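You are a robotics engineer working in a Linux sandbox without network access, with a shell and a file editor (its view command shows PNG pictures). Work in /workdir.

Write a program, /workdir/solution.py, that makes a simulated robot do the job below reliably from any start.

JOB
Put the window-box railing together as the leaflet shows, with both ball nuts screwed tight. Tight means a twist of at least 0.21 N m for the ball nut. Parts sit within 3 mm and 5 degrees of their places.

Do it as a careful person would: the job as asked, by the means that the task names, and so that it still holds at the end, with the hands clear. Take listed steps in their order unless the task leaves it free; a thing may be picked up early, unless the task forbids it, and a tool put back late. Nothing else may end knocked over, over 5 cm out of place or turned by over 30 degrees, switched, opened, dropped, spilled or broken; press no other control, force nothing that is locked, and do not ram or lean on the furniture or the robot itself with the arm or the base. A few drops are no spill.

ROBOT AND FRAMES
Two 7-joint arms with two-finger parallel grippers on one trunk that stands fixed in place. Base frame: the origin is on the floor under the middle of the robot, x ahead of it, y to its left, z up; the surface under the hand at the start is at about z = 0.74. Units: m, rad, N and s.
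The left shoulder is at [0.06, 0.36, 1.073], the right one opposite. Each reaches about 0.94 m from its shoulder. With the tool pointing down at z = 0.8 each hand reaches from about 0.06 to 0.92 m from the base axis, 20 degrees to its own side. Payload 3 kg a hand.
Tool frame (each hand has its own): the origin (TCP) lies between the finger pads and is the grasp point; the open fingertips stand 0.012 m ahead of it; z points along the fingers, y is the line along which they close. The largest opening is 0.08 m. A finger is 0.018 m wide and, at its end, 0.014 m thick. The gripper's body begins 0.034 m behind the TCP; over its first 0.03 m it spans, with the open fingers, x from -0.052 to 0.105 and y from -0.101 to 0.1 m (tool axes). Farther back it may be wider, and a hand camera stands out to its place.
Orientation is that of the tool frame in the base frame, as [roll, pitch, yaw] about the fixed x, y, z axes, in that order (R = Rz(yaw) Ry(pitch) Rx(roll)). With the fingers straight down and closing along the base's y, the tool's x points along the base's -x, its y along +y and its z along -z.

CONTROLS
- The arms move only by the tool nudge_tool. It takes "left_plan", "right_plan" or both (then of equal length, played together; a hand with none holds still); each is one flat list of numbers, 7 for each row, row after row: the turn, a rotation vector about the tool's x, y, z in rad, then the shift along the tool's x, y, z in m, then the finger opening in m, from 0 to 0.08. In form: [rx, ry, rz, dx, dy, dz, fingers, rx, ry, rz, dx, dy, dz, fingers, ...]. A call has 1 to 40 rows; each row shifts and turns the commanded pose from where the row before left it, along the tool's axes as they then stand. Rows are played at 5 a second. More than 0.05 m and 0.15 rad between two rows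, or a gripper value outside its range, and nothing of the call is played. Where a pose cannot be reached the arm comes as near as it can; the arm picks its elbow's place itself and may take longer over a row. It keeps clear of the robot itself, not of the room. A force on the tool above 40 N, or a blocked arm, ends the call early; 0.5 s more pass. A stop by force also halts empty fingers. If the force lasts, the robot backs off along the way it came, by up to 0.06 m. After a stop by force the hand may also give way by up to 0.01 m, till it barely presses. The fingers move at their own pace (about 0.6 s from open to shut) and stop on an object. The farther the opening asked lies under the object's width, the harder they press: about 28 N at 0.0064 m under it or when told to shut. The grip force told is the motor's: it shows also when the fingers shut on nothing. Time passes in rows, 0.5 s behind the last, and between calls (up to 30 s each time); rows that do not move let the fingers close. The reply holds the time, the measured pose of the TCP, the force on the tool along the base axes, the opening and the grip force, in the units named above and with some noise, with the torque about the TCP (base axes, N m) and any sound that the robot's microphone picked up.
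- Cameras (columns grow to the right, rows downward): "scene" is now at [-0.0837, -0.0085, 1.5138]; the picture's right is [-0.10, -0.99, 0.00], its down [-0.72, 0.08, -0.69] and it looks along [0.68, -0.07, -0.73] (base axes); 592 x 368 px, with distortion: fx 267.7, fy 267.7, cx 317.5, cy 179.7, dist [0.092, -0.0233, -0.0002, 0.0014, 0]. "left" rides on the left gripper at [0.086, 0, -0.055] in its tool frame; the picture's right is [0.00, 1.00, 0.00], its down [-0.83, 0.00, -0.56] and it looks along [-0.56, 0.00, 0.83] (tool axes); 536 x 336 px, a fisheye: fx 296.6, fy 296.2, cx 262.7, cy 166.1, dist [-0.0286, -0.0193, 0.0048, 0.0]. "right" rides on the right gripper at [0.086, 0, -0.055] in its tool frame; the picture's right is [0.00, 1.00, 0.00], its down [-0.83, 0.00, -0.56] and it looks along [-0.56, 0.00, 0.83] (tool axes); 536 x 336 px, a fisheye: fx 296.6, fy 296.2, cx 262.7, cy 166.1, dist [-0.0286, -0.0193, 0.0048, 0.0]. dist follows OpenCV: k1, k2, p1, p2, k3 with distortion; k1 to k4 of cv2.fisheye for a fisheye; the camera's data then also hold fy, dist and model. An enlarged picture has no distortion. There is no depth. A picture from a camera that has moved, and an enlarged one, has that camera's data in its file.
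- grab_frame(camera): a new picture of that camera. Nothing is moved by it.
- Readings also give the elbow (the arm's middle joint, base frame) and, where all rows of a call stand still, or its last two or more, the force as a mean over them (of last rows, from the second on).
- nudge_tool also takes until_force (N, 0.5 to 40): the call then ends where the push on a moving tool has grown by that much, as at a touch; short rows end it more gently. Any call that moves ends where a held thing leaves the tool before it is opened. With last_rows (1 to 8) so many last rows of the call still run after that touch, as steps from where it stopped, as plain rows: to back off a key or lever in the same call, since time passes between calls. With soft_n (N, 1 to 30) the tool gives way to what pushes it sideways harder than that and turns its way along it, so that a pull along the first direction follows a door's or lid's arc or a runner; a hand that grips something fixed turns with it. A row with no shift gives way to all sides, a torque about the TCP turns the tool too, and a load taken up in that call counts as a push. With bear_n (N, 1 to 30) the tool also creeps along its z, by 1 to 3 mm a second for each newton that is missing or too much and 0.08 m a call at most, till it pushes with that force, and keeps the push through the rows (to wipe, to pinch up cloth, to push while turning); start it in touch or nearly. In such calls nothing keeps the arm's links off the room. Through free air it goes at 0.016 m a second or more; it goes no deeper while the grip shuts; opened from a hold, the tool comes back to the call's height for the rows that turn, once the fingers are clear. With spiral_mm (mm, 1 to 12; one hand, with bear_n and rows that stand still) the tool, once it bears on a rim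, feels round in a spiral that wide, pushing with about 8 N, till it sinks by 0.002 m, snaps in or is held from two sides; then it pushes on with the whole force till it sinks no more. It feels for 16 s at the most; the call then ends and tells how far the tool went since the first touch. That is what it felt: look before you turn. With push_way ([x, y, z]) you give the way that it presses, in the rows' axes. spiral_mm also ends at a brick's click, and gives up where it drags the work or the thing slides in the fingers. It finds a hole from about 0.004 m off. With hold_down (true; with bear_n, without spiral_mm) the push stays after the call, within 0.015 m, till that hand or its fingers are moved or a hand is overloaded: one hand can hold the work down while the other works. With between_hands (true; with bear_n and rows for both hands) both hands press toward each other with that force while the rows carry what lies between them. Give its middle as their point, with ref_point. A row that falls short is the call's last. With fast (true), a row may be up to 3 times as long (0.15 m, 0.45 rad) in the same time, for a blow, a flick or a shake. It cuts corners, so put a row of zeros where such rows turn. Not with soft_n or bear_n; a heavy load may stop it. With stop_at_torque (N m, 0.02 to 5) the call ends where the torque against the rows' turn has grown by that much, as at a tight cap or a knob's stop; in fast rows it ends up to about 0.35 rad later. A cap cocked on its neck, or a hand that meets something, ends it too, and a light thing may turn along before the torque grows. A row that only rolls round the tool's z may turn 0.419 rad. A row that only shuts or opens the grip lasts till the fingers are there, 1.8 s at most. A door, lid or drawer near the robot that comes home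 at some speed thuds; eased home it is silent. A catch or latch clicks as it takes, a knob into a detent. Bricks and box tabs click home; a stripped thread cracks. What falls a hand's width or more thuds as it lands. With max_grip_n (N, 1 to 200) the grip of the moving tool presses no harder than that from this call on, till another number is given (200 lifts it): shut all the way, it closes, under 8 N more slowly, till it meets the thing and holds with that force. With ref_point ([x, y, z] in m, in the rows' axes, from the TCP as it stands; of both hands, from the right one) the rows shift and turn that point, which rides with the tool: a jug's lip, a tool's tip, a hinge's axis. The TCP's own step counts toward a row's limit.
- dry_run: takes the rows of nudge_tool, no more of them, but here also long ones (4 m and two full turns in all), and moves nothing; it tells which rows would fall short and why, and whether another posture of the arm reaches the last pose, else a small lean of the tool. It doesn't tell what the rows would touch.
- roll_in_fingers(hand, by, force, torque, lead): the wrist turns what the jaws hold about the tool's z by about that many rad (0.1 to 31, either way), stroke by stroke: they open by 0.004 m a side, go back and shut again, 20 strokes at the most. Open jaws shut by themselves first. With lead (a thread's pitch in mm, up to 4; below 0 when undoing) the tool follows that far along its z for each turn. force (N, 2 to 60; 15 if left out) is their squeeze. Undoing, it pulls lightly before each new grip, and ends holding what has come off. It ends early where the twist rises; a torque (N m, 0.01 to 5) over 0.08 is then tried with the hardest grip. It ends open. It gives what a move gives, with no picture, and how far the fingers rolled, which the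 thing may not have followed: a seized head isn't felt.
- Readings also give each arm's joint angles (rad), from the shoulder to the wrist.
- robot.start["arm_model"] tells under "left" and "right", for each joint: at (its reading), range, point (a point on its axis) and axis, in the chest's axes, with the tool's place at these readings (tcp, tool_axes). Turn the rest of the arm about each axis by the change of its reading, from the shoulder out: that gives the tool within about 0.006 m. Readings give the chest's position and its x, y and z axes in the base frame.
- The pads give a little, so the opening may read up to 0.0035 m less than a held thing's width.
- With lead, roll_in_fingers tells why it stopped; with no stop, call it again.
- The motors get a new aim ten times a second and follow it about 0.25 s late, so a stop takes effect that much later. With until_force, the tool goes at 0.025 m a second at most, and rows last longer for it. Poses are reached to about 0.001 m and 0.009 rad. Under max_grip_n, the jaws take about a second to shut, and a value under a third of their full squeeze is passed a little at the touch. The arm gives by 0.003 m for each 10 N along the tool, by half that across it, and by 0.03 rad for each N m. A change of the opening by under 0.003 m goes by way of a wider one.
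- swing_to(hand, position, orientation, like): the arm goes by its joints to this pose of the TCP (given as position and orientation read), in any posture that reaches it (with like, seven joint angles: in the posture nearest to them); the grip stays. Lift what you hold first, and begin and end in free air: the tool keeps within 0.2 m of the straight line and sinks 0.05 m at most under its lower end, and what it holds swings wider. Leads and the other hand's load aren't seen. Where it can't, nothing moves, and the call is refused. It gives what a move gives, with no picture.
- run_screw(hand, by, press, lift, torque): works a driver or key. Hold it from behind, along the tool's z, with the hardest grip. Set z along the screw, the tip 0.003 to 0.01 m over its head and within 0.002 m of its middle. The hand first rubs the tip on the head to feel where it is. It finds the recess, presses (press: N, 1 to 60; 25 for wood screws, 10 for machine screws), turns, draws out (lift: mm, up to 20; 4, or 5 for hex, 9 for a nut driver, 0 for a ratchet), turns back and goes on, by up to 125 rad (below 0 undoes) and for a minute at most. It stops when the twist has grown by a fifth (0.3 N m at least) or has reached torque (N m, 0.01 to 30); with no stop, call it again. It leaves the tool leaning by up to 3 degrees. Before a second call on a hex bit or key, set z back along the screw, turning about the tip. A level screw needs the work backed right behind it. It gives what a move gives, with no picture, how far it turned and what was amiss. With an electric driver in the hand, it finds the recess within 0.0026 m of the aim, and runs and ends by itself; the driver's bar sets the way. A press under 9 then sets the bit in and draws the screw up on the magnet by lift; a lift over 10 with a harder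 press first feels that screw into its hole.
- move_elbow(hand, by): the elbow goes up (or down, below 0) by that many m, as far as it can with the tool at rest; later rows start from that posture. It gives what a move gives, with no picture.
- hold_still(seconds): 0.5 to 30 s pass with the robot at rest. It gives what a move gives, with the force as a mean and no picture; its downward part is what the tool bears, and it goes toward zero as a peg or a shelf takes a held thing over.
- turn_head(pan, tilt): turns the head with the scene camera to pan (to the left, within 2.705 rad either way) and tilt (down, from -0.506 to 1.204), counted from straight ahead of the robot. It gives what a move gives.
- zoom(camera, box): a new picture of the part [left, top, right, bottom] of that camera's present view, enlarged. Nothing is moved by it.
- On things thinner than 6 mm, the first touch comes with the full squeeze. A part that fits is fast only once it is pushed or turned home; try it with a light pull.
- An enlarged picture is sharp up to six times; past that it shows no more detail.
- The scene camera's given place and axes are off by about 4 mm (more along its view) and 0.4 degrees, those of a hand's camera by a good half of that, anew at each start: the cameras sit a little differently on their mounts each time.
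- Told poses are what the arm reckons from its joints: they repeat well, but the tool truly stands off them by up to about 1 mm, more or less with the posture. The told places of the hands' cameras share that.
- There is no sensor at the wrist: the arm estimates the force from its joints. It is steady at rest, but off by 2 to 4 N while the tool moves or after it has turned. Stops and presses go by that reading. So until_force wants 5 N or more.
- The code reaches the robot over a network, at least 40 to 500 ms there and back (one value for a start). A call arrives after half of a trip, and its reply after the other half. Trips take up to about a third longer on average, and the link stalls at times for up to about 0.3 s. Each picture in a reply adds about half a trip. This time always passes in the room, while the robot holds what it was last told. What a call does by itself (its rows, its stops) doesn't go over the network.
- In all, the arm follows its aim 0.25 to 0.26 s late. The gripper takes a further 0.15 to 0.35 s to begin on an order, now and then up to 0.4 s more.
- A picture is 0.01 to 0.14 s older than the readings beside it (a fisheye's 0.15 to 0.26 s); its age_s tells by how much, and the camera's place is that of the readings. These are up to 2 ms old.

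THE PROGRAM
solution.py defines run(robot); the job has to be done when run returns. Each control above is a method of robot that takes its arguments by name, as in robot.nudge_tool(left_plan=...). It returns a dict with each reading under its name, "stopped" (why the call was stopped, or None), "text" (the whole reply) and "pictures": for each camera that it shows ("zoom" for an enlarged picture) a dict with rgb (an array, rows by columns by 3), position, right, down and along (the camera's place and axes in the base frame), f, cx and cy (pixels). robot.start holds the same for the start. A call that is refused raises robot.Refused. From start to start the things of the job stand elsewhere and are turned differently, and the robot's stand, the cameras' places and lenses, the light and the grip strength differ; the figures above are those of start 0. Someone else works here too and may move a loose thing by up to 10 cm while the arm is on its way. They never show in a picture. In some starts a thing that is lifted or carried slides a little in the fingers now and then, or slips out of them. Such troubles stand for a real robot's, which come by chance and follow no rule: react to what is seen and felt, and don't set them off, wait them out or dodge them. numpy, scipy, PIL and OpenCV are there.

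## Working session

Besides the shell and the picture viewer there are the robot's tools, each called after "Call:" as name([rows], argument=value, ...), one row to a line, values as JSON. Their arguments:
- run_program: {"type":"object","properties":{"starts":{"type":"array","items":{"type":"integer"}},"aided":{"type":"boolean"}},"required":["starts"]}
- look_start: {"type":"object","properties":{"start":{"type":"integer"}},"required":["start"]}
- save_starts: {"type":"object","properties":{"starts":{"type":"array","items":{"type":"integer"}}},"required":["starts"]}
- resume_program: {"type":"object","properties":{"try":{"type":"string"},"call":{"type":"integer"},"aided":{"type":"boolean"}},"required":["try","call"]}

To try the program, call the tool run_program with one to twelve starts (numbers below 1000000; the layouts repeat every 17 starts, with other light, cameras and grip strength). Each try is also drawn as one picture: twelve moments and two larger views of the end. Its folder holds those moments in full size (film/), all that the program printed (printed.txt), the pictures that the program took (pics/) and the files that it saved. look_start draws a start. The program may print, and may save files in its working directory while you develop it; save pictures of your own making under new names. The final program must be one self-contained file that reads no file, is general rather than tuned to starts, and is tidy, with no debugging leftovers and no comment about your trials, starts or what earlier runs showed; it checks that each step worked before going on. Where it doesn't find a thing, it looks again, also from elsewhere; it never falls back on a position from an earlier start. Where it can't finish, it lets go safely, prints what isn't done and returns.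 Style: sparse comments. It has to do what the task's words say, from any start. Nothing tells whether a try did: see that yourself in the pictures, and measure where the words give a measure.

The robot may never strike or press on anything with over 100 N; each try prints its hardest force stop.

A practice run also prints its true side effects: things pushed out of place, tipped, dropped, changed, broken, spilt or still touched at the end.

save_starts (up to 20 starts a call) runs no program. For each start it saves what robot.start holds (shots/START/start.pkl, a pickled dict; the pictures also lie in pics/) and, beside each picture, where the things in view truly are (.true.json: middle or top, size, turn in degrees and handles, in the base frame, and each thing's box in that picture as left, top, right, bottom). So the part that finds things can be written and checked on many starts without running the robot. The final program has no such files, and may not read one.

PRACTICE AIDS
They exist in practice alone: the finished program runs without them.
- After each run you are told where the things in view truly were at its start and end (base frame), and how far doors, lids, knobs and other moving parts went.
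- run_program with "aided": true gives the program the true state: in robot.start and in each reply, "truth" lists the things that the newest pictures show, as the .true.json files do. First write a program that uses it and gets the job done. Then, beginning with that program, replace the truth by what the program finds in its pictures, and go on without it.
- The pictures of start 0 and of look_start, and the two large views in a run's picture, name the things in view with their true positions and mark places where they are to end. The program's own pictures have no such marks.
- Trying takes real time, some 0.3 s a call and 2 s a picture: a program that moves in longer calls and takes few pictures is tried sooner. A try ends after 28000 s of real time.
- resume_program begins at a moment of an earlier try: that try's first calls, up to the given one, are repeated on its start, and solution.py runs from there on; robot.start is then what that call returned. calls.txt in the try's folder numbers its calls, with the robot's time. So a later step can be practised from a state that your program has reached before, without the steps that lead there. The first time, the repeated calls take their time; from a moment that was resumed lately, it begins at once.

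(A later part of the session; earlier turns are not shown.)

```bash
cd /workdir && cat src/d_arm.py
```

```text
# ---------------------------------------------------------------- arms

OPEN = 0.08
ZOOM_LIMIT = 0.13


class Trouble(Exception):
    """A step did not go as planned; a part may have gone astray near some place."""

    def __init__(self, words, part=None, near=None):
        super().__init__(words)
        self.part, self.spot = part, near

    @property
    def near(self):
        return self.part.middle if self.spot is None and self.part else self.spot


def hand_pose(p, yaw=0.0, lean=0.0):
    """Fingers down, the camera on the robot's side at yaw 0; lean swings the fingers away from the camera."""
    return frame(p, Z * yaw) @ frame(rot=-Y * lean) @ frame(rot=Y * np.pi)


def finger_shape(width):
    solids = []
    for side in (1, -1):
        def slab(z, inner, outer, half):
            return [(x, side * (width / 2 + y), z) for x in (-half, half) for y in (inner, outer)]
        solids += [slab(0.012, 0, 0.014, 0.009) + slab(-0.007, 0, 0.016, 0.0095),
                   slab(-0.007, 0.009, 0.016, 0.0095) + slab(-0.036, 0.018, 0.027, 0.0105)]
    return Shape(solids)


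class Arm:
    def __init__(self, robot, name):
        self.robot, self.name = robot, name
        start = robot.start
        model = start['arm_model'][name]
        chest = frame(start['chest position'], np.array(start['chest axes']).T)
        self.zero, self.limits = np.array(model['at']), np.array(model['range'])
        self.points = apply(chest, model['point'])
        self.axes = np.array(model['axis']) @ chest[:3, :3].T
        self.axes /= norm(self.axes, axis=1, keepdims=True)
        self.tool = chest @ frame(model['tcp'], Rotation.from_matrix(np.array(model['tool_axes']).T).as_matrix())
        self.side = np.sign(self.points[0, 1])
        self.opening, self.rested, self.parked = OPEN, True, False
        self.held = self.grip = self.clasp = self.origin = None
        self.note(start)
        self.lens = start['pictures'][name]
        self.camera = inv(self.pose) @ View(self.lens).told
        self.mount = np.eye(4)

    def note(self, reply):
        n = self.name
        self.pose = frame(reply[n + '_position'], Rotation.from_euler('xyz', reply[n + '_orientation']).as_matrix())
        self.joints, self.width = np.array(reply[n + '_joint angles']), reply[n + '_width']
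        self.force = np.array(reply[n + '_wrist_force'])
        return reply

    def forward(self, q):
        """The tool's pose and each joint's point and axis."""
        T, points, axes = np.eye(4), [], []
        for point, axis, angle in zip(self.points, self.axes, q - self.zero):
            points.append(T[:3, :3] @ point + T[:3, 3])
            axes.append(T[:3, :3] @ axis)
            R = cv2.Rodrigues(axis * angle)[0]
            T = T @ frame(point - R @ point, R)
        return T @ self.tool, np.array(points), np.array(axes)

    def solve(self, T, near=None):
        """Joint angles for the tool pose T with the elbow up, or swung out as in near; None if there are none."""
        out = T[:3, 3] - 0.2 * T[:3, 2] - self.points[0]
        if norm(out) > 0.81:
            return None
        q = np.array([np.arctan2(out[1], out[0]) * self.axes[0, 2], 0.2, 0, 1.8, 0, 1.2, 0]) if near is None else near * 1.0
        if near is None:
            now, _, axes = self.forward(q)
            q[6] = wrap(yaw_of(T) - yaw_of(now)) * np.sign(axes[6, 2])
        free = [0, 1, 3, 4, 5, 6]
        for _ in range(25):
            now, points, axes = self.forward(q)
            miss = np.r_[T[:3, 3] - now[:3, 3], 0.3 * cv2.Rodrigues(T[:3, :3] @ now[:3, :3].T)[0].ravel()]
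            if norm(miss) < 2e-4:
                q[6] = wrap(q[6] - self.limits[6].mean()) + self.limits[6].mean()
                fits = (q > self.limits[:, 0] + 0.08) & (q < self.limits[:, 1] - 0.08)
                return q if fits.all() and q[3] > 0.68 else None
            J = np.c_[np.cross(axes, now[:3, 3] - points), 0.3 * axes].T[:, free]
            change = np.linalg.solve(J.T @ J + 1e-4 * np.eye(6), J.T @ miss)
            q[free] += change * min(1, 0.5 / np.abs(change).max())
            q[3] = max(q[3], 0.55)
        return None

    def links(self, q):
        """The tool's pose, and capsules (end, end, radius) round the forearm and wrist."""
        T, points, axes = self.forward(q)
        wrist, elbow, across, down = points[5], points[3], -self.side * axes[5], T[:3, 2]
        along = axes[4] * np.sign(axes[4] @ (wrist - elbow))
        knuckle = T[:3, 3] - 0.207 * down
        return T, [(wrist - 0.384 * along, wrist - 0.2 * along, 0.062), (elbow - 0.06 * across, elbow + 0.06 * across, 0.065),
                   (wrist - 0.2 * along + 0.05 * across, wrist + 0.085 * across, 0.05),
                   (wrist - 0.01 * across, wrist + 0.085 * across, 0.055), (wrist, knuckle, 0.052),
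                   (knuckle - 0.04 * down, knuckle + 0.07 * down, 0.05)]

    def call(self, control, **arguments):
        self.rested = control == 'hold_still'
        reply = self.note(getattr(self.robot, control)(**arguments))
        if self.held and self.width < self.clasp - 0.007:
            part, self.held = self.held, None
            raise Trouble(f'a {part.kind} slipped out of the fingers', part, self.pose[:3, 3])
        return reply

    def swing(self, q):
        """Goes by the joints to the posture q; where that is refused, in stages, or else row by row."""
        for stages in (1, 3):
            try:
                for like in np.linspace(self.joints, q, stages + 1)[1:]:
                    T = self.forward(like)[0]
                    self.call('swing_to', hand=self.name, position=T[:3, 3].tolist(), like=like.tolist(),
                              orientation=Rotation.from_matrix(T[:3, :3]).as_euler('xyz').tolist())
                return
            except self.robot.Refused:
                pass
        for like in np.linspace(self.joints, q, int(np.abs(q - self.joints).max() / 0.5) + 2)[1:]:
            self.go(self.forward(like)[0])

    def play(self, rows, **options):
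        reply = None
        for i in range(0, len(rows), 40):
            reply = self.call('nudge_tool', **{self.name + '_plan': np.ravel(rows[i:i + 40]).tolist()}, **options)
            if reply['stopped']:
                break
        return reply

    def follow(self, path, **options):
        """Goes through the poses, a row for each; gives the reason if it was stopped."""
        steps = [inv(a) @ b for a, b in zip([self.pose] + path, path)]
        return self.play([[*rotvec(s), *s[:3, 3], self.opening] for s in steps], **options)['stopped']

    def move(self, T, step=0.03, **options):
        whole = inv(self.pose) @ T
        n = max(1, int(np.ceil(max(norm(whole[:3, 3]) / step, norm(rotvec(whole)) / 0.13))))
        return self.follow([between(self.pose, T, i / n) for i in range(1, n + 1)], **options)

    def go(self, T, step=0.045):
        """A move through free air."""
        if self.move(T, step):
            raise Trouble('the arm was stopped on its way')

    def home_in(self, T, point=(0, 0, 0), within=0.0005):
        """Goes to T and corrects till the point, given in the tool's frame, is truly at its place."""
        for _ in range(5):
            stopped = self.move(T)
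            if stopped or (norm((apply(self.pose, point) - apply(T, point))[:2]) < within
                           and norm(rotvec(inv(self.pose) @ T)) < 0.012):
                return stopped

    def set_fingers(self, opening, **options):
        self.opening = opening
        self.play([[0, 0, 0, 0, 0, 0, opening]] * 2, **options)

    def eye_pose(self, point, distance, yaw=0.0, lean=0.0):
        """The tool pose from which the camera looks at point."""
        T = hand_pose((0, 0, 0), yaw, lean)
        return shifted(T, np.array(point) - apply(T @ self.camera, Z * distance))

    def look(self, points, margin=0.01):
        """An enlarged picture of the points and their surroundings."""
        if not self.rested:
            self.call('hold_still', seconds=0.5)
        q = apply(inv(self.pose @ self.camera), np.atleast_2d(points))
        pad = margin / norm(q, axis=1).min()
        radius = np.hypot(q[:, 0], q[:, 1]) + 1e-9
        angle = np.minimum(np.arctan2(radius, q[:, 2]), 1.2)
        bent = angle * np.polyval([*self.lens['dist'][::-1], 1], angle ** 2)
        uv = q[:, :2] * (bent / radius)[:, None]
        middle, half = (uv.min(0) + uv.max(0)) / 2, np.maximum(np.ptp(uv, axis=0) / 2 + pad, ZOOM_LIMIT)
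        size = np.array(self.lens['rgb'].shape[1::-1])
        low, high = ((middle + s * half) * self.lens['f'] + (self.lens['cx'], self.lens['cy']) for s in (-1, 1))
        low = np.clip(low, 0, size - 40)
        high = np.clip(high, low + 40, size)
        pic = self.robot.zoom(camera=self.name, box=[int(v) for v in (*low, *high)])['pictures']['zoom']
        view = View(pic, self.mount)
        view.tool = view.told @ inv(self.camera)
        view.hand = view.blockers = [(finger_shape(self.width), view.tool)]
        return view
```

```bash
cd /workdir && cat src/e_plan.py
```

```text
# ---------------------------------------------------------------- planning

PALM = np.array([[(-0.021, -0.102, -0.1), (0.021, 0.102, -0.034)], [(-0.032, -0.09, -0.1), (0.032, 0.09, -0.07)],
                 [(-0.053, -0.018, -0.09), (-0.02, 0.018, -0.046)], [(0.02, -0.015, -0.095), (0.094, 0.015, -0.049)],
                 [(0.02, -0.015, -0.085), (0.106, 0.015, -0.06)], [(-0.048, 0, -0.15), (0.03, 0.092, -0.1)],
                 [(-0.01, -0.102, -0.125), (0.01, 0, -0.1)]])
PALM_CORNERS = np.array([corner for box in PALM for corner in itertools.product(*box.T)])
TIPS = np.array([(-0.009, 0, 0.012), (0.009, 0, 0.012)])
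LEANS = [0, 0.15, -0.15, 0.3, -0.3, 0.42, -0.42, 0.55, -0.55, -0.7, -0.85]
SLANT, PADS, MOST_DROP, PEEK = -1.2, 0.007, 0.06, 0.06

# source and goal are the part's poses as the grasp sees them; grasp is the tool's pose in that frame.
Move = namedtuple('Move', 'cost arm grasp goal part source opening', defaults=(None, None, None))


def hand_boxes(opening, load=None):
    """Boxes round the hand, its fingers and what it holds, in the tool's frame."""
    w = opening / 2
    finger = np.array([[(-0.009, w, -0.007), (0.009, w + 0.0145, 0.012)],
                       [(-0.01, w + 0.005, -0.02), (0.01, w + 0.021, -0.007)],
                       [(-0.0105, w + 0.005, -0.036), (0.0105, w + 0.027, -0.02)]])
    boxes = [PALM, finger, np.sort(finger * (1, -1, 1), axis=1)]
    if load is not None:
        for piece in np.array_split(load[np.argsort(load[:, np.argmax(np.ptp(load, axis=0))])], 4):
            boxes.append([[piece.min(0), piece.max(0)]])
    return np.concatenate(boxes)


def cloud(things):
    return np.vstack([np.zeros((0, 3))] + [apply(thing.pose, thing.shape.dots) for thing in things])


def gap(arm, q, boxes, dots):
    """The arm's least distance from the dots and the table at the joint angles q, exact up to 0.04 m."""
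    T, capsules = arm.links(q)
    P = apply(inv(T), dots)
    P = P[((P > boxes.min((0, 1)) - 0.04) & (P < boxes.max((0, 1)) + 0.04)).all(1)]
    least = min(box_gap(P, boxes), apply(T, PALM_CORNERS)[:, 2].min() - TABLE - 0.002)
    for a, b, radius in capsules:
        P = dots[dots[:, 2] > min(a[2], b[2]) - radius - 0.05] - a
        along = np.clip(P @ (b - a) / ((b - a) @ (b - a)), 0, 1)
        least = min(least, norm(P - along[:, None] * (b - a), axis=1).min(initial=1) - radius - 0.01,
                    min(a[2], b[2]) - radius - TABLE)
    return least


def path_gap(arm, postures, boxes, dots, enough=0.0):
    """The least gap on the way through the postures, or the first one found under enough."""
    least = 1
    for a, b in zip(postures, postures[1:]):
        length = norm(arm.forward(a)[0][:3, 3] - arm.forward(b)[0][:3, 3]) + 0.15 * np.abs(a - b).max()
        for t in np.linspace(0, 1, int(length / 0.025) + 2):
            least = min(least, gap(arm, a + t * (b - a), boxes, dots))
            if least < enough:
                return least
    return least


def postures_for(arm, poses, near=None):
    """Joint angles for the poses, if one leads smoothly to the next."""
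    postures = [near]
    for T in poses:
        q = arm.solve(T, postures[-1])
        if q is None or (postures[-1] is not None and np.abs(q - postures[-1]).max() > 2):
            return None
        postures.append(q)
    return postures[1:]


def path_cost(arm, poses, boxes, dots):
    """What speaks against taking the hand through the poses; infinite where it can't be done."""
    postures = postures_for(arm, poses)
    least = path_gap(arm, postures, boxes, dots, 0.0028) if postures else 0
    if least < 0.0028:
        return np.inf
    q, across = postures[0], -arm.side * poses[0][1, 3]
    return (40 * max(0, 0.014 - least) + 0.03 * (q[6] - arm.limits[6].mean()) ** 2 + 1.5 * max(0, 0.95 - q[3])
            + max(0, across - 0.1))


def raised(grasp, rests):
    """The grasp drawn up till the fingertips clear the table in each of the part's rests."""
    for rest in rests:
        grasp = shifted(grasp, rest[2, :3] * max(0, TABLE + 0.002 - apply(rest @ grasp, TIPS)[:, 2].min()))
    return grasp


def grasp_for(kind, lean, side=1, rests=(upright(0, 0),)):
    """A grasp that closes along the part's x."""
    return raised(hand_pose(Z * KIT[kind].hold, side * np.pi / 2, lean) @ frame(-Z * 0.004), rests)


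def variants(kind, T):
    return [T @ frame(rot=Z * 2 * np.pi * k / KIT[kind].turns) for k in range(KIT[kind].turns)]


def overlook(arm, T):
    """The tool pose T drawn back along the fingers till the hand is above the work, or a little where that is too far."""
    high = T @ frame(Z * max((1.0 - T[2, 3]) * T[2, 2] ** 2, 0.09) / T[2, 2])
    return high if arm.solve(high) is not None else T @ frame(-Z * PEEK)


def slanted(grasp, share=1.0):
    """The grasp turned about the pads towards a slant at which the hand can pass down beside a post."""
    turn = share * (SLANT - np.arctan2(grasp[1, 2], -grasp[2, 2]))
    return frame(Z * PADS, X * turn) @ frame(-Z * PADS) @ grasp


def lift_for(move):
    if move.goal is None:
        return PICKET_LENGTH + 0.02
    return 0.05 if move.part.kind == 'picket' and not move.part.fallen else 0.015


def by_cost(moves):
    return sorted((move for move in moves if move.cost < np.inf), key=lambda move: move.cost)


def fittings(arm, kind, entry, grasp, dots):
    """Ways to put a part on, given its pose at the entry. A view across the railing is the best."""
    kit, moves = KIT[kind], []
    for T in variants(kind, entry):
        deep = shifted(T, -Z * kit.depth)
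        poses = [deep @ grasp, shifted(T, Z * 0.025) @ grasp]
        if 'collar' in kind:
            if T[0, 1] > 0.5:
                continue
            low = shifted(T, Z * (kit.seat + MOST_DROP - kit.entry))
            poses = [low @ slanted(grasp)] + [deep @ slanted(grasp, share) for share in (1, 0.5)] + poses
        cost = path_cost(arm, poses, hand_boxes(kit.width + 0.01), dots)
        moves.append(Move(cost + 0.15 * abs(T[1, 1]), arm, grasp, T))
    return by_cost(moves)


def ways_to_fit(arms, kind, entry, dots):
    """The easiest of them for each arm and lean. The rail and the nuts want an upright hand."""
    return [move._replace(cost=move.cost + 1.5 * abs(lean) + 0.1 * arm.parked)
            for arm in arms for lean in (LEANS[:1] if kind in ('rail', 'ball nut') else LEANS[:-1])
            for move in fittings(arm, kind, entry, grasp_for(kind, lean), dots)[:1]]


def fitting_moves(puts, part):
    """Moves that take a part straight to its place. A fallen picket is taken by either end, to hang upright."""
    if not part.fallen:
        return [move._replace(part=part, source=source, opening=KIT[part.kind].width)
                for move in puts for source in variants(part.kind, part.pose)]
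    arms = {move.arm for move in puts if part.kind == 'picket'}
    ends = [(part.pose, part.tilt), (part.pose @ frame(Z * PICKET_LENGTH, Y * np.pi), np.pi - part.tilt)]
    return [Move(1.5 * abs(lean) + 0.1 * arm.parked, arm, grasp_for('picket', lean - side * tilt, side, [source]),
                 None, part, source, KIT['picket'].width)
            for arm in arms for source, tilt in ends for side in (1, -1) for lean in LEANS[:5]]


def shifting_moves(arms, part):
    """Moves that leave a part as it rests, with the goal at the origin. The closing fingers may turn it or push it aside."""
    kit, corners, moves = KIT[part.kind], part.corners, []
    rest = resting(part.kind, min(kit.rests, key=lambda tilt: abs(tilt - part.tilt)))
    middle = part.middle if part.fallen else apply(part.pose, Z * kit.hold)
    length = np.ptp(part.shape.corners[:, 2]) * part.fallen
    for turn, along, aside in itertools.product(np.arange(24) * np.pi / 12, {0, 0.2, -0.2}, (0, 0.017, -0.017)):
        yaw, skew = yaw_of(part.pose) + np.pi / 2 + turn, wrap(turn, np.pi / 2)
        point, across = middle + along * length * part.pose[:3, 2], hand_pose(middle, yaw)[:3, 1]
        width = 2 * np.abs((corners - point) @ across - aside).max()
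        if width <= OPEN - 0.01 and (length or not along):
            source = shifted(part.spun(skew), across * ((point - middle) @ across + aside))
            for lean in LEANS[:1] if part.kind == 'rail' else LEANS:
                grasp = inv(source) @ hand_pose(point + across * aside, yaw, lean) @ frame(-Z * 0.004)
                grasp = raised(grasp, (source, shifted(rest, Z * TABLE)))
                cost = 1.5 * abs(lean) + 3 * abs(along) + 55 * min(abs(width - kit.width), 0.01) + 10 * max(0, width - kit.width)
                moves += [Move(cost + 0.1 * arm.parked, arm, grasp, rest, part, source, width) for arm in arms]
    return moves


def righting_moves(arms, part):
    """Moves that tip a fallen part towards upright, with the goal at the origin."""
    rest, moves = resting(part.kind, max(KIT[part.kind].rights, part.tilt - 1.5)), []
    sources = [T for T in variants(part.kind, part.pose) if abs(T[2, 0]) < 0.2 and T[2, 1] > -0.2]
    for arm, source, side, lean in itertools.product(arms, sources, (1, -1), LEANS):
        grasp = grasp_for(part.kind, lean - side * part.tilt, side, (source, shifted(rest, Z * TABLE)))
        drop = max(0, 0.006 - apply(rest @ grasp, PALM_CORNERS)[:, 2].min())
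        if drop < 0.008:
            moves.append(Move(abs(lean) + 30 * drop + 0.1 * arm.parked, arm, grasp, shifted(rest, Z * drop), part, source,
                              KIT[part.kind].width))
    return moves


def easiest(moves, dots, limit=np.inf, slack=0.0):
    """The moves whose picks can be made at a cost within the slack of the best, with the fingers' opening."""
    found = []
    for move in by_cost(moves):
        T = move.source @ move.grasp
        if move.cost < limit and postures_for(move.arm, [T, shifted(T, Z * lift_for(move))]):
            over = overlook(move.arm, T)
            for spare, penalty in ((0.02, 0), (0.01, 0.1)):
                opening = min(move.opening + spare, OPEN)
                cost = path_cost(move.arm, [T, over], hand_boxes(opening), dots)
                if move.cost + cost < limit and norm((over - T)[:3, 3]) < PEEK + 0.01:
                    cost += 0.6 if way_up(move.arm, over, move.arm.solve(over), 1.04, hand_boxes(opening), dots) else np.inf
                if move.cost + cost + penalty < limit:
                    found.append(move._replace(cost=move.cost + cost + penalty, opening=opening))
                    limit = min(limit, found[-1].cost + slack)
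                    if cost < 0.3:
                        break
    return [move for move in by_cost(found) if move.cost <= limit]


def set_down_cost(move, goal, dots):
    T = goal @ move.grasp
    return path_cost(move.arm, [shifted(T, Z * 0.04), T, T @ frame(-Z * 0.055)],
                     hand_boxes(move.opening - 0.008), dots)


def way_up(arm, T, q, height, boxes, dots):
    """A pose with the hand at the height, straight away from T through free air, and its joint angles."""
    if height <= T[2, 3]:
        return T, q
    inward = (arm.points[0] - T[:3, 3]) * (1, 1, 0)
    inward /= norm(inward)
    enough = min(0.004, gap(arm, q, boxes, dots) - 0.001)
    for way in (Z, T[:3, 2] / T[2, 2], Z + 0.3 * inward, Z + 0.6 * inward, Z + inward):
        poses = [shifted(T, way * t * (height - T[2, 3])) for t in (0.5, 1)]
        postures = postures_for(arm, poses, q)
        if postures and path_gap(arm, [q] + postures, boxes, dots, enough) >= enough:
            return poses[1], postures[1]
    return None


# A route is a list of tool poses, gone to in a straight line, and of postures, swung to by the joints.

def high_route(arm, T, q, boxes, dots):
    """Rises as far as needed, swings over and comes down to T."""
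    for room, height in itertools.product((0.025, 0.008), (0, 1.0, 1.04, 1.08, 1.13, 1.18, 1.23, 1.28)):
        start = way_up(arm, arm.pose, arm.joints, height, boxes, dots)
        end = way_up(arm, T, q, height, boxes, dots)
        if start and end and path_gap(arm, [start[1], end[1]], boxes, dots, room) >= room:
            return [start[0]] * (start[0] is not arm.pose) + [end[1]] + [T] * (end[0] is not T)
    return None


def low_route(arm, T, q, boxes, dots, inland):
    """Keeps a load low, round a corner if need be, and rises near T and far from the table's edges."""
    here, there = arm.pose[:3, 3], T[:3, 3]
    lowest = min(apply(arm.pose, list(itertools.product(*box.T)))[:, 2].min() for box in boxes)

    def free(*postures):
        return path_gap(arm, postures, boxes, dots, 0.012) >= 0.012

    def level(a, b):
        heights = [arm.forward(posture)[0][2, 3] for posture in np.linspace(a, b, 7)]
        return min(heights) > heights[0] - 0.025 and free(a, b)

    starts = []
    for start, first in filter(None, (way_up(arm, arm.pose, arm.joints, here[2] + TABLE + height - lowest, boxes, dots)
                                      for height in (0.075, 0.11))):
        corners = [arm.solve(frame(start[:3, 3] - X * ahead, pose[:3, :3])) for ahead in (0.07, 0.14, 0.21, 0.28)
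                   for pose in (T, start) if inland(here - X * ahead) > 0.07]
        starts += [(start, [first])] + [(start, [first, c]) for c in corners if c is not None and level(first, c)]
    spots = [here, there] + [there + r * np.array([np.cos(a), np.sin(a), 0])
                             for r in (0.09, 0.12, 0.16, 0.22) for a in np.arange(12) * np.pi / 6]
    spots.sort(key=lambda p: norm((p - there)[:2]) + 0.2 * norm((p - here)[:2]) + max(0, p[0] - there[0])
               + 2 * max(0, 0.16 - inland(p)))
    for spot, (z, group) in itertools.product(spots, [(z, list(g)) for z, g in itertools.groupby(starts, lambda s: s[0][2, 3])]):
        low, high = (frame((*spot[:2], height), T[:3, :3]) for height in (z, max(z, there[2])))
        postures = postures_for(arm, [high, low], q)
        for start, legs in group if postures and free(*postures[::-1], q) else ():
            if level(legs[-1], postures[1]):
                steps = [(start, arm.pose, start), *((leg, 0, 1) for leg in legs[1:]), (postures[1], legs[-1], postures[1]),
                         (high, low, high), (T, high, T)]
                return [step for step, a, b in steps if not np.allclose(a, b, atol=0.002)]
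    return None


def retreat(arm, boxes, dots):
    """A pose a little farther up, on the way that leaves the hand the most room."""
    inward = (arm.points[0] - arm.pose[:3, 3]) * (1, 1, 0)
    ways = [Z, Z - arm.pose[:3, 2], Z + inward / norm(inward), 0.3 * Z - arm.pose[:3, 2]]
    ways = [0.1 * way / norm(way) for way in ways]
    return shifted(arm.pose, max(ways, key=lambda way: min(
        0.02, *(box_gap(apply(inv(shifted(arm.pose, t * way)), dots), boxes) for t in (0.1, 0.25, 0.5, 0.75, 1)))))
```

```bash
cd /workdir && sed -n 1,330p src/f_job.py
```

```text
# ---------------------------------------------------------------- the job

SURVEY = {'right': [(-0.1, -0.22), (-0.1, -0.46), (0.11, -0.46), (0.13, -0.2), (0.15, -0.03)],
          'left': [(-0.1, 0.05), (-0.1, 0.42), (0.11, 0.36), (0.15, 0.08)]}
TWIST = 0.27
PATIENCE = 25


class Job:
    def __init__(self, robot):
        self.robot = robot
        self.arms = [Arm(robot, 'right'), Arm(robot, 'left')]
        self.base = self.rack = self.leaflet = self.table = self.shore = self.bare = None
        self.loose, self.fitted, self.grasps, self.doubts = [], {}, [], []

    # ---- what is where

    def things(self, but=()):
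        everything = [self.base, self.rack, self.leaflet, *self.loose, *self.fitted.values()]
        return [thing for thing in everything if thing is not None and thing not in but]

    def obstacles(self, part=None):
        return cloud(self.things([part]))

    def place(self, kind, y, level='seat'):
        return self.base.pose @ frame((0, y, getattr(KIT[kind], level)))

    def inland(self, point):
        """How far a point is from the table's edges."""
        return self.shore[tuple(np.clip((point[:2] - CORNER) / CELL, 0, np.array(CELLS) - 1).astype(int))]

    def missing(self):
        have = [thing.kind for thing in self.things()]
        return {kind: len(KIT[kind].places) - have.count(kind) for kind in KIT if len(KIT[kind].places) > have.count(kind)}

    def is_new(self, thing):
        core = thing.shape.bounds.mean(1) + 0.7 * (thing.shape.bounds - thing.shape.bounds.mean(1))
        return thing.kind in self.missing() and box_gap(apply(inv(thing.pose), self.obstacles()), core) > 0

    def is_gone(self, view, part):
        self.prepare([view], [part])
        return part.kind != 'picket' and view.shows(part) > 0.5 and likeness([view], part) < 0.2

    def prepare(self, views, but=()):
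        prepare(views, table_grid(self.base.pose[:2, 3] if self.base else (0.62, 0), (0.21, 0.5)), self.things(but))
        return views

    def scene_views(self, pan, tilt):
        self.robot.turn_head(pan=pan, tilt=tilt)
        self.robot.hold_still(seconds=0.5)
        lens = self.robot.start['pictures']['scene']
        boxes = [np.array([left, -0.4, left + 0.9, 0.4]) * lens['f'] + [lens['cx'], lens['cy']] * 2 for left in (-0.7, -0.2)]
        return self.prepare([View(self.robot.zoom(camera='scene', box=[int(v) for v in box])['pictures']['zoom'])
                             for box in boxes])

    def find_work(self):
        """Finds the base and the leaflet with the head's camera."""
        for pan, tilt in ((0, 0.72), (-0.2, 0.62), (0.2, 0.85), (0.45, 0.7), (-0.45, 0.75)):
            views = self.scene_views(pan, tilt)
            if self.base is None:
                self.base = next((base for score, base in find(views, 'base', 3) if score > 0.5), None)
            pose, support = max((find_leaflet(view) for view in views), key=lambda found: found[1])
            if self.leaflet is None and support > 0.35:
                self.leaflet = Thing('leaflet', pose)
            if self.base and self.leaflet:
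                return
        if self.base is None:
            raise Trouble('the base is not in sight')

    def survey_view(self, arm, spot, distance=0.45):
        for lean in (-0.3, -0.15, 0, 0.15, 0.3):
            T = arm.eye_pose((*spot[:2], TABLE), distance, 0, lean)
            T = shifted(T, Z * max(0, 1.07 - T[2, 3]))
            if arm.solve(T) is not None:
                arm.opening = OPEN
                self.travel(arm, T)
                return [arm.look((*spot[:2], TABLE), 0.2)]
        return []

    def get_bearings(self, arm):
        """Looks over the arm's side of the table, and at the base from all round to calibrate the hand's camera."""
        views = sum((self.survey_view(arm, apply(self.base.pose, (*spot, 0))) for spot in SURVEY[arm.name]), [])
        base, _ = settle([v for v in views if v.shows(self.base) > 0.3], self.base, 0.021, 0.003, (-0.02, 0, 0.02))
        y, close = arm.side * POSTS[1], []
        post = [(0, y, STUD_TOP), (0, y, 0.02), (0, 0.65 * y, TUBE_TOP)]
        for yaw, lean in ((0, 0.35), (1.2, 0), (0, 0), (-1.2, 0), (-2.4, 0)):
            T = hand_pose(apply(base, (0, y, 0.3)), yaw * arm.side, lean)
            if arm.solve(T) is not None:
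                self.travel(arm, T)
                close.append(arm.look(apply(base, post), 0.015))
        arm.mount, base, support = calibrate(close + views, base)
        if support < 0.5:
            raise Trouble('the base cannot be measured')
        self.base.pose = base
        return views

    def find_pickets(self, views):
        """Finds the rack and the pickets that stand in it."""
        if 'picket' in self.missing() and not any(part.kind == 'picket' for part in self.loose):
            found = find(self.prepare(views, [self.rack]), 'rack', 2, self.table)
            self.rack = next((rack for score, rack in found if score > 0.3), self.rack)
        for x in SLOTS if self.rack and 'picket' in self.missing() else ():
            picket = Thing('picket', self.rack.pose @ frame((x, 0, SLOT_FLOOR)))
            if all(norm(picket.middle - other.middle) > 0.02 for other in self.loose):
                showing = [v for v in self.prepare(views) if v.shows(picket) > 0.4]
                if showing:
                    pose = search(showing, picket.shape, [picket.pose], 0.009, 0.0015)
                    picket.pose, support = refine(showing, picket.shape, pose, (0.002, 0.002, 0, 0.01, 0.01, 0))
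                    if support > 0.5 and likeness(showing, picket) > 0.2 and 'picket' in self.missing():
                        self.loose.append(picket)

    def survey(self):
        for arm in self.arms:
            self.park(arm)
        self.find_work()
        views = sum((self.get_bearings(arm) for arm in self.arms), [])
        self.table = table_cells(layer(self.prepare(views), 'table', 0), self.base.pose[:2, 3])
        self.shore = cv2.distanceTransform(self.table.astype(np.uint8), cv2.DIST_L2, 3) * CELL
        self.find_pickets(views)
        for kinds in (['rail'], ['post collar', 'ball nut', 'picket collar', 'finial']):
            self.prepare(views)
            found = sum((find(views, kind, len(KIT[kind].places) + 3, self.table) for kind in kinds), [])
            for score, thing in sorted(found, key=lambda f: -f[0]):
                if score > 0.45 and self.is_new(thing):
                    self.loose.append(thing)
        self.bare = layer(self.prepare(views), 'table', 0) * self.table
        self.look_round(self.rack.middle if self.rack and 'picket' in self.missing() else self.base.middle)

    def find_base_again(self):
        """Measures the base anew, in case it has been moved with all that is on it."""
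        arm, railing = min(self.arms, key=lambda arm: arm.parked), [self.base, *self.fitted.values()]
        views = sum((self.survey_view(arm, apply(self.base.pose, (-0.03, y, 0)), 0.5) for y in (-0.1, 0.1)), [])
        pose, support = settle(self.prepare(views, [self.base]), self.base, 0.012, 0.003, (-0.02, 0, 0.02))
        if support < 0.5:
            support, base = max([(0, None), *find(self.prepare(views, railing), 'base', 2, self.table)], key=lambda f: f[0])
            pose = base.pose if support > 0.4 else self.base.pose
        change = pose @ frame(rot=Z * np.pi * (abs(yaw_of(inv(self.base.pose) @ pose)) > 2)) @ inv(self.base.pose)
        for thing in railing:
            thing.pose = change @ thing.pose

    def inspect(self, arm, thing, views):
        """Close pictures settle how a thing lies that the wide ones showed; gives a score and the thing."""
        if thing.kind != 'picket':
            return identify(self.prepare([arm.look(thing.corners, 0.025)]), thing)
        ends = self.prepare([arm.look(apply(thing.pose, Z * z), 0.02) for z in (0, PICKET_LENGTH)])
        thing.pose, support = refine(views + ends, thing.shape, thing.pose, (0.003, 0.002, 0.004, 0.02, 0.02, 0), 0.005,
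                                     frame(Z * PICKET_LENGTH / 2))
        return support, thing

    def find_strays(self, arm, views):
        """Adds the missing parts that the last picture shows, whichever way up they lie."""
        self.loose = [part for part in self.loose if not self.is_gone(views[-1], part)]
        self.find_pickets(views)
        self.prepare(views)
        found = [f for kind, count in self.missing().items() for tilt in KIT[kind].rests
                 for f in find(views, kind, count + 2, self.table, tilt)]
        tried = []
        for score, thing in sorted(found, key=lambda f: (f[1].kind != 'rail', -f[0])):
            again = any(other.kind == thing.kind and norm(other.middle - thing.middle) < 0.02 for other in tried)
            if score > 0.35 and not again and self.is_new(thing) and views[-1].shows(thing) > 0.6:
                tried.append(thing)
                if thing.kind != 'rail':
                    score, thing = self.inspect(arm, thing, views)
                if score > 0.5 and self.is_new(thing):
                    self.loose.append(thing)

    def look_round(self, near):
        """Looks for missing parts, first where they were seen last, then all over the table."""
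        nearest = min(self.arms, key=lambda arm: norm(arm.points[0] - near) + 0.15 * arm.parked)
        spots = [(arm, apply(self.base.pose, (*spot, 0))) for arm in self.arms for spot in SURVEY[arm.name]]
        spots += [(arm, spot + (0.05, -0.07 * arm.side, 0)) for arm, spot in spots]
        spots.sort(key=lambda s: norm(s[1] - near) + 0.3 * (s[0] is not nearest))
        views = []
        for arm, spot in [(nearest, near + (0, side, 0)) for side in (0, 0.1, -0.1)] + spots:
            for view in self.survey_view(arm, spot, 0.38) if self.missing() else ():
                views = views[-2:] + [view]
                self.find_strays(arm, views)

    # ---- getting about

    def park(self, arm):
        if not arm.parked:
            self.fly(arm, hand_pose((0.3, arm.side * 0.62, 1.15), arm.side * 0.6))
            arm.parked = True

    def travel(self, arm, T):
        for other in self.arms:
            if other is not arm:
                self.park(other)
        arm.parked = False
        self.fly(arm, T)

    def fly(self, arm, T):
        """Goes to T by a free route; where there is none, it first draws back."""
        q = arm.solve(T)
        if q is None:
            raise Trouble('a place is out of reach')
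        dots = self.obstacles(arm.held)
        boxes = hand_boxes(max(arm.width, arm.opening), None if arm.held is None else apply(arm.grip, arm.held.shape.dots))
        while True:
            route = low_route(arm, T, q, boxes, dots, self.inland) if arm.held else None
            route = high_route(arm, T, q, boxes, dots) if route is None else route
            if route is not None:
                break
            height = arm.pose[2, 3]
            if height < 1.15:
                arm.go(retreat(arm, boxes, dots))
            if arm.pose[2, 3] < height + 0.02:
                raise Trouble('there is no free way for the arm')
        for step in route:
            if step.ndim == 1:
                arm.swing(step)
            else:
                arm.go(step, 0.025 if arm.held and abs(step[2, 3] - arm.pose[2, 3]) < 0.02 else 0.045)

    # ---- picking

    def aim(self, move):
        """Looks at the part from over it; gives its pose as the grasp sees it."""
        arm, part = move.arm, move.part
        view, = self.prepare([arm.look(part.corners, 0.02)], [part])
        before = part.pose
        if part.kind == 'picket':
            spread = (0.002, 0, 0.002, 0, 0.02, 0) if part.fallen else (0.001, 0.001, 0, 0.01, 0.01, 0.02)
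            part.pose, support = refine([view], part.shape, before, spread, 0.004)
        else:
            part.pose, support = settle([view], part, 0.006, 0.001, turns_to_try(part))
        if support < 0.45 or (likeness([view], part) < 0.15 and clarity(view, part) < 0.45):
            raise Trouble(f'a {part.kind} is not where it was', part)
        return part.pose @ inv(before) @ move.source

    def take(self, move):
        arm, part = move.arm, move.part
        self.grasps.append(move.source @ move.grasp)
        self.travel(arm, overlook(arm, move.source @ move.grasp))
        arm.opening = move.opening
        source = self.aim(move)
        T = source @ move.grasp
        arm.home_in(T @ frame(-Z * 0.05), within=0.003)
        for _ in range(3):
            before = norm(arm.pose[:3, 3] - T[:3, 3])
            arm.move(T, step=0.02, until_force=8)
            short = norm(arm.pose[:3, 3] - T[:3, 3])
            if short < 0.001 or short > before - 0.002:
                break
        if short < 0.004:
            arm.set_fingers(0, max_grip_n=8 if move.goal is None else 200)
        width = np.ptp(apply(inv(move.grasp), part.shape.corners)[:, 1])
        if short >= 0.004 or not width - 0.006 < arm.width < move.opening - 0.006:
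            arm.set_fingers(move.opening, max_grip_n=200)
            arm.move(overlook(arm, T))
            raise Trouble(f'the grasp missed a {part.kind}', part)
        arm.held, arm.clasp, arm.origin = part, min(width, arm.width), source
        arm.grip = inv(move.grasp @ frame(apply(inv(T), arm.pose[:3, 3]) * (1, 0, 1)))
        arm.go(shifted(arm.pose, Z * lift_for(move)), step=0.015)

    def measure(self, arm, view, swing=0.16):
        """Finds how the part sits in the fingers, where it may have slid or turned."""
        part, T = arm.held, view.tool @ arm.grip
        self.prepare([view], [part])
        pads, step = frame(Z * KIT[part.kind].hold), min(0.08, 0.004 / part.shape.size)
        starts = [T @ pads @ frame(rot=X * a) @ inv(pads) for a in np.arange(-swing, swing + 1e-3, step)]
        slid = search([view], part.shape, starts, 0.009, 0.0015, T[:3, 1:3].T)
        fits = [refine([view], part.shape, U, (0.0006, 0.001, 0.001, 0.02, 0.004, 0.004), 0.003, pads) for U in (T, slid)]
        part.pose, support = fits[int(fits[1][1] > fits[0][1] + 0.08)]
        if support < 0.45 or clarity(view, part) < 0.25:
            raise Trouble(f'a {part.kind} cannot be made out in the fingers', part)
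        arm.grip = inv(view.tool) @ part.pose

    def hang(self, move, y):
        """Lets a picket swing upright in the fingers and grips it firmly; gives the move that takes it on from there."""
        arm = move.arm
        for force in (5, 200):
            arm.set_fingers(0, max_grip_n=force)
        pads, up = Z * KIT['picket'].hold, (arm.pose @ arm.grip)[2]
        arm.grip = arm.grip @ frame(pads, X * np.arctan2(-up[1], up[2])) @ frame(-pads)
        self.measure(arm, arm.look(apply(arm.pose @ arm.grip, bar(0.07, 0, 0.13))), 0.7)
        moves = fittings(arm, 'picket', self.place('picket', y, 'entry'), inv(arm.grip), self.obstacles(move.part))
        if not moves:
            raise Trouble('a picket hangs too crooked', move.part)
        return moves[0]._replace(part=move.part)

    # ---- fitting

    def sight(self, arm, y):
        """Measures the part in the hand and, in the same picture, its place; gives the place's pose at the entry."""
        part = arm.held
        entry = self.place(part.kind, y, 'entry')
        target = self.fitted['picket', y] if part.kind in ('picket collar', 'finial') else self.base
        view = arm.look(np.vstack([apply(arm.pose @ arm.grip, part.shape.corners),
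                                   apply(entry, bar(0.02, -0.045 * (part.kind != 'picket'), 0))]), 0.004)
        self.measure(arm, view)
        self.prepare([view], [target])
        if target is self.base:
            point = np.array([0, y, KIT[part.kind].entry])
            pose, support = refine([view], target.shape, target.pose, (0.002, 0.002, 0, 0, 0, 0.002), 0.003, frame(point))
        else:
            point = Z * PICKET_LENGTH
            pose, support = refine([view], target.shape, target.pose, (0.0005, 0.0005, 0, 0.012, 0.012, 0.02), 0.003)
        if support < 0.4:
            raise Trouble(f'the place for a {part.kind} cannot be made out')
        return frame(apply(pose, point), entry[:3, :3])

    def insert(self, move, y):
        """Puts the part on as deep as the hand can from above; gives its pose at the entry."""
        arm, kind, kit = move.arm, move.part.kind, KIT[move.part.kind]
        turn = frame(rot=(inv(self.base.pose) @ move.goal)[:3, :3])
        aside = -0.055 * X * (kind == 'rail')
        beyond = 0.003 * (kit.entry - kit.depth < kit.seat + 0.001)
        within, doubt = (0.001, 0.008) if kind == 'picket' else (0.0005, 0.0025)
        for attempt in range(4):
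            above = shifted(self.place(kind, y, 'entry'), Z * 0.025 + aside) @ turn @ inv(arm.grip)
            arm.go(above) if attempt else self.travel(arm, above)
            entry = self.sight(arm, y) @ turn
            foot = arm.grip[:3, 3]
            arm.home_in(shifted(entry, Z * (doubt + 0.0015)) @ inv(arm.grip), foot, within)
            for step, force in ((0.005, 10), (0.002, 14)):
                arm.move(shifted(entry, -Z * (kit.depth + beyond)) @ inv(arm.grip), step=step, until_force=force)
                sunk = entry[2, 3] - apply(arm.pose, foot)[2]
                if sunk > kit.depth - doubt:
                    return entry
            arm.go(shifted(arm.pose, Z * (sunk + 0.025)), step=0.01)
        raise Trouble(f'a {kind} does not go on')

    def lower(self, arm):
        """Swings the hand, with a light grip, out from over the bar, and slides the collar down beside it."""
        part, grasp, start = arm.held, inv(arm.grip), arm.pose @ arm.grip
        arm.set_fingers(0, max_grip_n=5)
```

```bash
cd /workdir && sed -n 330,620p src/f_job.py
```

```text
        arm.set_fingers(0, max_grip_n=5)
        arm.follow([shifted(start, -Z * 0.008 * min(t, 1)) @ slanted(grasp, t)
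                    for t in (*np.linspace(0.04, 1.04, 26), 1.02, 1)])
        arm.grip = inv(slanted(grasp))
        boxes, dots = hand_boxes(arm.width + 0.011), self.obstacles(part)
        for drop in np.arange(0, MOST_DROP + 0.001, 0.005):
            T = shifted(start, Z * (TABLE + TUBE_TOP + drop - start[2, 3])) @ slanted(grasp)
            q = arm.solve(T, arm.joints)
            if q is not None and gap(arm, q, boxes, dots) > 0.005:
                break
        arm.move(T, step=0.01, until_force=12, max_grip_n=10)

    def screw(self, arm, entry):
        """Runs the nut down its stud, and tries it with the hardest grip; tells whether it bore TWIST."""
        arm.held, tight = None, False
        T = shifted(entry, -Z * KIT['ball nut'].depth) @ grasp_for('ball nut', 0)
        if norm(rotvec(inv(arm.pose) @ T)) > 0.04:
            arm.set_fingers(0.04)
            arm.home_in(T)
        for i, by in enumerate((16, 16, 8, 5, 5, 5)):
            stopped = arm.call('roll_in_fingers', hand=arm.name, by=by, force=20, torque=TWIST, lead=1.25)['stopped']
            arm.opening = 0.046
            if stopped or i > 1:
                start = frame(T[:3, 3] - Z * 0.006, arm.pose[:3, :3]) @ frame(rot=-Z * 0.6)
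                arm.home_in(start)
                arm.set_fingers(0, max_grip_n=200)
                stopped = arm.play([[0, 0, 0.05, 0, 0, 0, 0]] * 8, stop_at_torque=TWIST)['stopped']
                tight, gone = bool(stopped) and rotvec(inv(start) @ arm.pose)[2] < 0.3, arm.width < 0.02
                arm.set_fingers(0.046)
                if tight or gone:
                    break
        arm.move(arm.pose @ frame(-Z * 0.055))
        return tight

    def let_go(self, arm):
        part = arm.held
        part.pose, arm.held = arm.pose @ arm.grip, None
        arm.set_fingers(arm.width + 0.011, max_grip_n=200)
        arm.move(arm.pose @ frame(-Z * 0.055))

    def seated(self, arm, kind, y):
        """The part, if it shows at its place from where the hand is or from another side."""
        part = Thing(kind, self.place(kind, y))
        spread = (0.0005, 0.0005, 0.002, 0.01, 0.01, 0.02) if kind == 'picket' else (0.001, 0.001, 0.003, 0, 0, 0.05)
        for T in (arm.pose, *(arm.eye_pose(part.middle, 0.33, yaw, 0.1) for yaw in (0.25, -0.25))):
            if T is arm.pose or arm.solve(T) is not None:
                if T is not arm.pose:
                    self.travel(arm, T)
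                view, = self.prepare([arm.look(part.corners, 0.01)])
                pose, support = refine([view], part.shape, part.pose, spread, 0.003)
                seen = Thing(kind, pose)
                if (support > 0.55 and clarity(view, seen) > 0.4 and abs(pose[2, 3] - part.pose[2, 3]) < 0.003
                        and (LOOKS[kind][0] != 'brass' or likeness([view], seen) > 0.3)):
                    return seen
        return None

    def fit(self, move, y):
        arm, part = move.arm, move.part
        self.take(move)
        try:
            entry = self.insert(self.hang(move, y) if move.goal is None else move, y)
            if part.kind == 'ball nut':
                tight = self.screw(arm, entry)
            else:
                if 'collar' in part.kind:
                    self.lower(arm)
                self.let_go(arm)
        except Trouble as trouble:
            if arm.held or part.kind == 'ball nut' or norm((trouble.near - self.place(part.kind, y)[:3, 3])[:2]) > 0.04:
                raise
            self.free_hands()
        self.loose.remove(part)
        self.fitted[part.kind, y] = Thing(part.kind, self.place(part.kind, y))
        if part.kind == 'ball nut':
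            self.find_base_again()
        self.confirm(arm, part.kind, y)
        if part.kind == 'ball nut' and not tight and (part.kind, y) in self.fitted:
            self.doubts.append('a ball nut may not be tight')

    def confirm(self, arm, kind, y):
        """Checks the part just fitted. One that shows neither there nor anywhere else is taken to be on, with a doubt."""
        part = self.fitted.pop((kind, y))
        count = len(self.loose)
        seen = self.seated(arm, kind, y)
        if seen is None:
            self.look_round(part.middle)
            if any(other.kind == kind for other in self.loose[count:]):
                return
            self.doubts.append(f'a {kind} may not sit right')
        self.fitted[kind, y] = seen or part

    # ---- moving parts to where they can be taken

    def set_down(self, arm, goal):
        self.travel(arm, shifted(goal, Z * 0.05) @ inv(arm.grip))
        arm.home_in(shifted(goal, Z * 0.04) @ inv(arm.grip), arm.grip[:3, 3], 0.001)
        arm.move(shifted(goal, -Z * 0.003) @ inv(arm.grip), step=0.005, until_force=7)
        self.let_go(arm)

    def put_back(self, arm):
        """Sets what the hand holds down where it came from, a picket also in the rack, or else on what is below it."""
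        part, dots, axis = arm.held, self.obstacles(arm.held), (arm.pose @ arm.grip)[:3, 2]
        slots = [Thing('picket', self.rack.pose @ frame((x, 0, SLOT_FLOOR))) for x in SLOTS if self.rack and part.kind == 'picket']
        others = cloud([other for other in self.loose if other is not part])
        goals = [arm.origin] + [T for slot in slots if slot.distance(others) > 0.005 for T in variants('picket', slot.pose)]
        move = Move(0, arm, inv(arm.grip), None, opening=arm.width + 0.019)
        moves = by_cost(move._replace(goal=T, cost=set_down_cost(move, T, dots) + norm((T - arm.origin)[:3, 3]))
                        for T in goals if T[:3, 2] @ axis > 0.4)
        try:
            if not moves:
                raise Trouble(f'there is no place for a {part.kind}')
            self.set_down(arm, moves[0].goal)
            part.pose = moves[0].goal
        except Trouble:
            if arm.held:
                arm.move(shifted(arm.pose, Z * (TABLE - arm.pose[2, 3])), step=0.005, until_force=7)
                self.let_go(arm)
            self.loose.remove(part)

    def free_spots(self, part, dots):
        """Poses on the bare table with room for the part and the fingers, the handiest first."""
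        spots, long = [], part.shape.size > 0.1
        half = np.ptp(apply(resting(part.kind, KIT[part.kind].rests[0]), part.shape.corners), axis=0) / 2
        half = np.full(2, half.max() + 0.01) if part.fallen and not long else half[:2]
        floor = np.mgrid[-half[0] - 0.015:half[0] + 0.015:0.004, -half[1] - 0.015:half[1] + 0.015:0.004, 0:1].reshape(3, -1).T
        box = np.array([[(*-half, 0), (*half, 0.05)]])
        yaws = (0, np.pi / 2, 0.8, -0.8) if long else (0,)
        for x, y, yaw in itertools.product(np.arange(-0.22, 0.2, 0.025), np.arange(-0.5, 0.7, 0.035), yaws):
            T = self.base.pose @ upright(x, y, yaw, 0)
            cells = ((apply(T, floor)[:, :2] - CORNER) / CELL).astype(int)
            if (cells >= 0).all() and (cells < CELLS).all() and self.bare[tuple(cells.T)].mean() > 0.9:
                room = box_gap(apply(inv(T), dots[::3]), box)
                crowd = sum(max(0, 0.12 - norm((other.middle - T[:3, 3])[:2])) for other in self.loose if other is not part)
                if room > 0.025 and norm((T[:3, 3] - part.middle)[:2]) > 0.03:
                    way = 0.3 * norm((T[:3, 3] - part.middle)[:2]) + 3 * max(0, 0.085 - self.inland(T[:3, 3]))
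                    spots.append((np.hypot(x + 0.15, 0.4 * y) + 3 * max(0, 0.05 - room) + 2 * crowd + way, T))
        return [T for _, T in sorted(spots, key=lambda spot: spot[0])]

    def easiest(self, moves, dots, *bounds):
        """As easiest, but a grasp that has been tried before counts as harder."""
        def tries(T):
            return sum(norm(T[:3, 3] - old[:3, 3]) < 0.006 and norm(T[:3, :3] - old[:3, :3]) < 0.15 for old in self.grasps[-6:])

        return easiest([move._replace(cost=move.cost + 0.3 * tries(move.source @ move.grasp)) for move in moves], dots, *bounds)

    def relay(self, moves, suits):
        """Makes one of the moves, ending on a free spot at a pose that suits; tells whether there was a way."""
        if not moves:
            return False
        part = moves[0].part
        dots = self.obstacles(part)
        moves = self.easiest(moves, dots, np.inf, 0.3)[:4]
        turns = 2 if part.shape.size > 0.1 else 8 if part.fallen else 4
        for spot in self.free_spots(part, dots)[:40] if moves else ():
            ends = [move._replace(goal=spot @ frame(rot=Z * 2 * np.pi * k / turns) @ move.goal) for move in moves for k in range(turns)]
            for move in by_cost(end._replace(cost=end.cost + set_down_cost(end, end.goal, dots)) for end in ends)[:3]:
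                skew = 0 if part.fallen else yaw_of(inv(move.source) @ part.pose)
                there = Thing(part.kind, move.goal @ frame(rot=Z * skew))
                if move.cost < moves[0].cost + 0.9 and suits(there):
                    self.carry(move, there)
                    return True
        return False

    def carry(self, move, there):
        fallen = move.part.fallen
        self.take(move)
        self.set_down(move.arm, move.goal)
        move.part.pose = there.pose
        if fallen:
            self.loose.remove(move.part)
            self.look_round(there.middle)

    def railing_before(self, kind):
        """The things that stay put, with the railing as it will stand when the kind's turn comes."""
        kinds = list(KIT)[:list(KIT).index(kind)]
        return cloud([thing for thing in self.things() if thing.kind not in KIT]
                     + [Thing(other, self.place(other, y)) for other in kinds for y in KIT[other].places])

    def handy(self, part):
        """Whether the part can be taken easily when its turn comes."""
        moves = [move for move in shifting_moves(self.arms, part) if move.cost < (0.15 if part.kind == 'ball nut' else 0.5)]
        return bool(easiest(moves, self.railing_before(part.kind), 0.8))

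    def bring_forward(self, part, suits):
        """Stands the part up or moves it to a better spot; tells whether there was a way."""
        if part.fallen == (part.kind == 'picket'):
            return self.relay(shifting_moves(self.arms, part), suits)
        if part.kind == 'picket':
            return False
        dots = self.obstacles(part)
        return (self.relay(righting_moves(self.arms, part), lambda there: True)
                or self.relay(shifting_moves(self.arms, part), lambda there: easiest(righting_moves(self.arms, there), dots, 1.5)))

    def make_reachable(self, parts, suits):
        """Moves one of the parts, or else a neighbour that may be in the hand's way."""
        if any(self.bring_forward(part, suits) for part in parts):
            return True
        pairs = [(other.distance(cloud([part])), other, part) for part in parts for other in self.loose
                 if other not in parts and other.kind != 'picket']
        return any(self.bring_forward(other, lambda there: there.distance(cloud([part])) > 0.11 and self.handy(there))
                   for distance, other, part in sorted(pairs, key=lambda pair: pair[0]) if distance < 0.1)

    def clear_the_way(self):
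        """Moves forward one of the parts that the pickets would shut in; tells whether it did."""
        parts = [part for part in self.loose if part.kind != 'picket' and (part.fallen or not self.handy(part))]
        return self.make_reachable(parts, self.handy)

    # ---- the steps

    def advance(self, kind, y):
        """Makes one move towards having a part of the kind at the place y."""
        parts = [part for part in self.loose if part.kind == kind]
        if not parts:
            raise Trouble(f'a {kind} is not to be found', near=self.base.middle)
        if kind == 'picket' and y == HOLES[0] and self.clear_the_way():
            return
        puts = ways_to_fit(self.arms, kind, self.place(kind, y, 'entry'), cloud([t for t in self.things() if t not in parts]))
        best = []
        for part in parts:
            best = self.easiest(fitting_moves(puts, part), self.obstacles(part), best[0].cost if best else np.inf) or best
        if best:
            self.fit(best[0], y)
        elif not self.make_reachable(parts, lambda there: easiest(fitting_moves(puts, there), self.obstacles(), 1.5)):
            raise Trouble(f'no {kind} can be reached', near=parts[0].middle)

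    def free_hands(self):
        for arm in self.arms:
            if arm.held:
                self.put_back(arm)
            if arm.opening < 0.005:
                arm.set_fingers(0.05, max_grip_n=200)

    def recover(self, trouble):
        """Forgets what may have been moved, and looks for it."""
        self.free_hands()
        near, kind = trouble.near, trouble.part and trouble.part.kind
        if near is None:
            self.find_base_again()
            near = self.base.middle
        self.loose = [part for part in self.loose if part is not trouble.part and not part.kind == kind == 'picket'
                      and part.distance((*near[:2], TABLE)) > 0.045]
        self.look_round(near)

    def complete(self, kind, y):
        trouble, met = None, []
        for _ in range(PATIENCE):
            if (kind, y) in self.fitted:
                return
            try:
                if trouble:
                    self.recover(trouble)
                trouble = None
                self.advance(kind, y)
            except Trouble as latest:
                trouble = latest
                met.append(str(trouble))
                if met.count(met[-1]) > 5:
                    break
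        raise trouble or Trouble(f'a {kind} does not get to its place')

    def assemble(self):
        self.survey()
        for kind in KIT:
            for y in KIT[kind].places:
                self.complete(kind, y)

    def finish(self):
        self.free_hands()
        for arm in self.arms:
            self.park(arm)


def run(robot):
    job = Job(robot)
    for stage in (job.assemble, job.finish):
        try:
            stage()
        except (Trouble, robot.Refused) as trouble:
            print('Stopped:', trouble)
    undone = [kind for kind in KIT for y in KIT[kind].places if (kind, y) not in job.fitted]
    notes = [f'{undone.count(kind)} x {kind} not fitted' for kind in KIT if kind in undone] + job.doubts
    print('Not done: ' + '; '.join(notes) if notes else 'The railing is assembled.')
```

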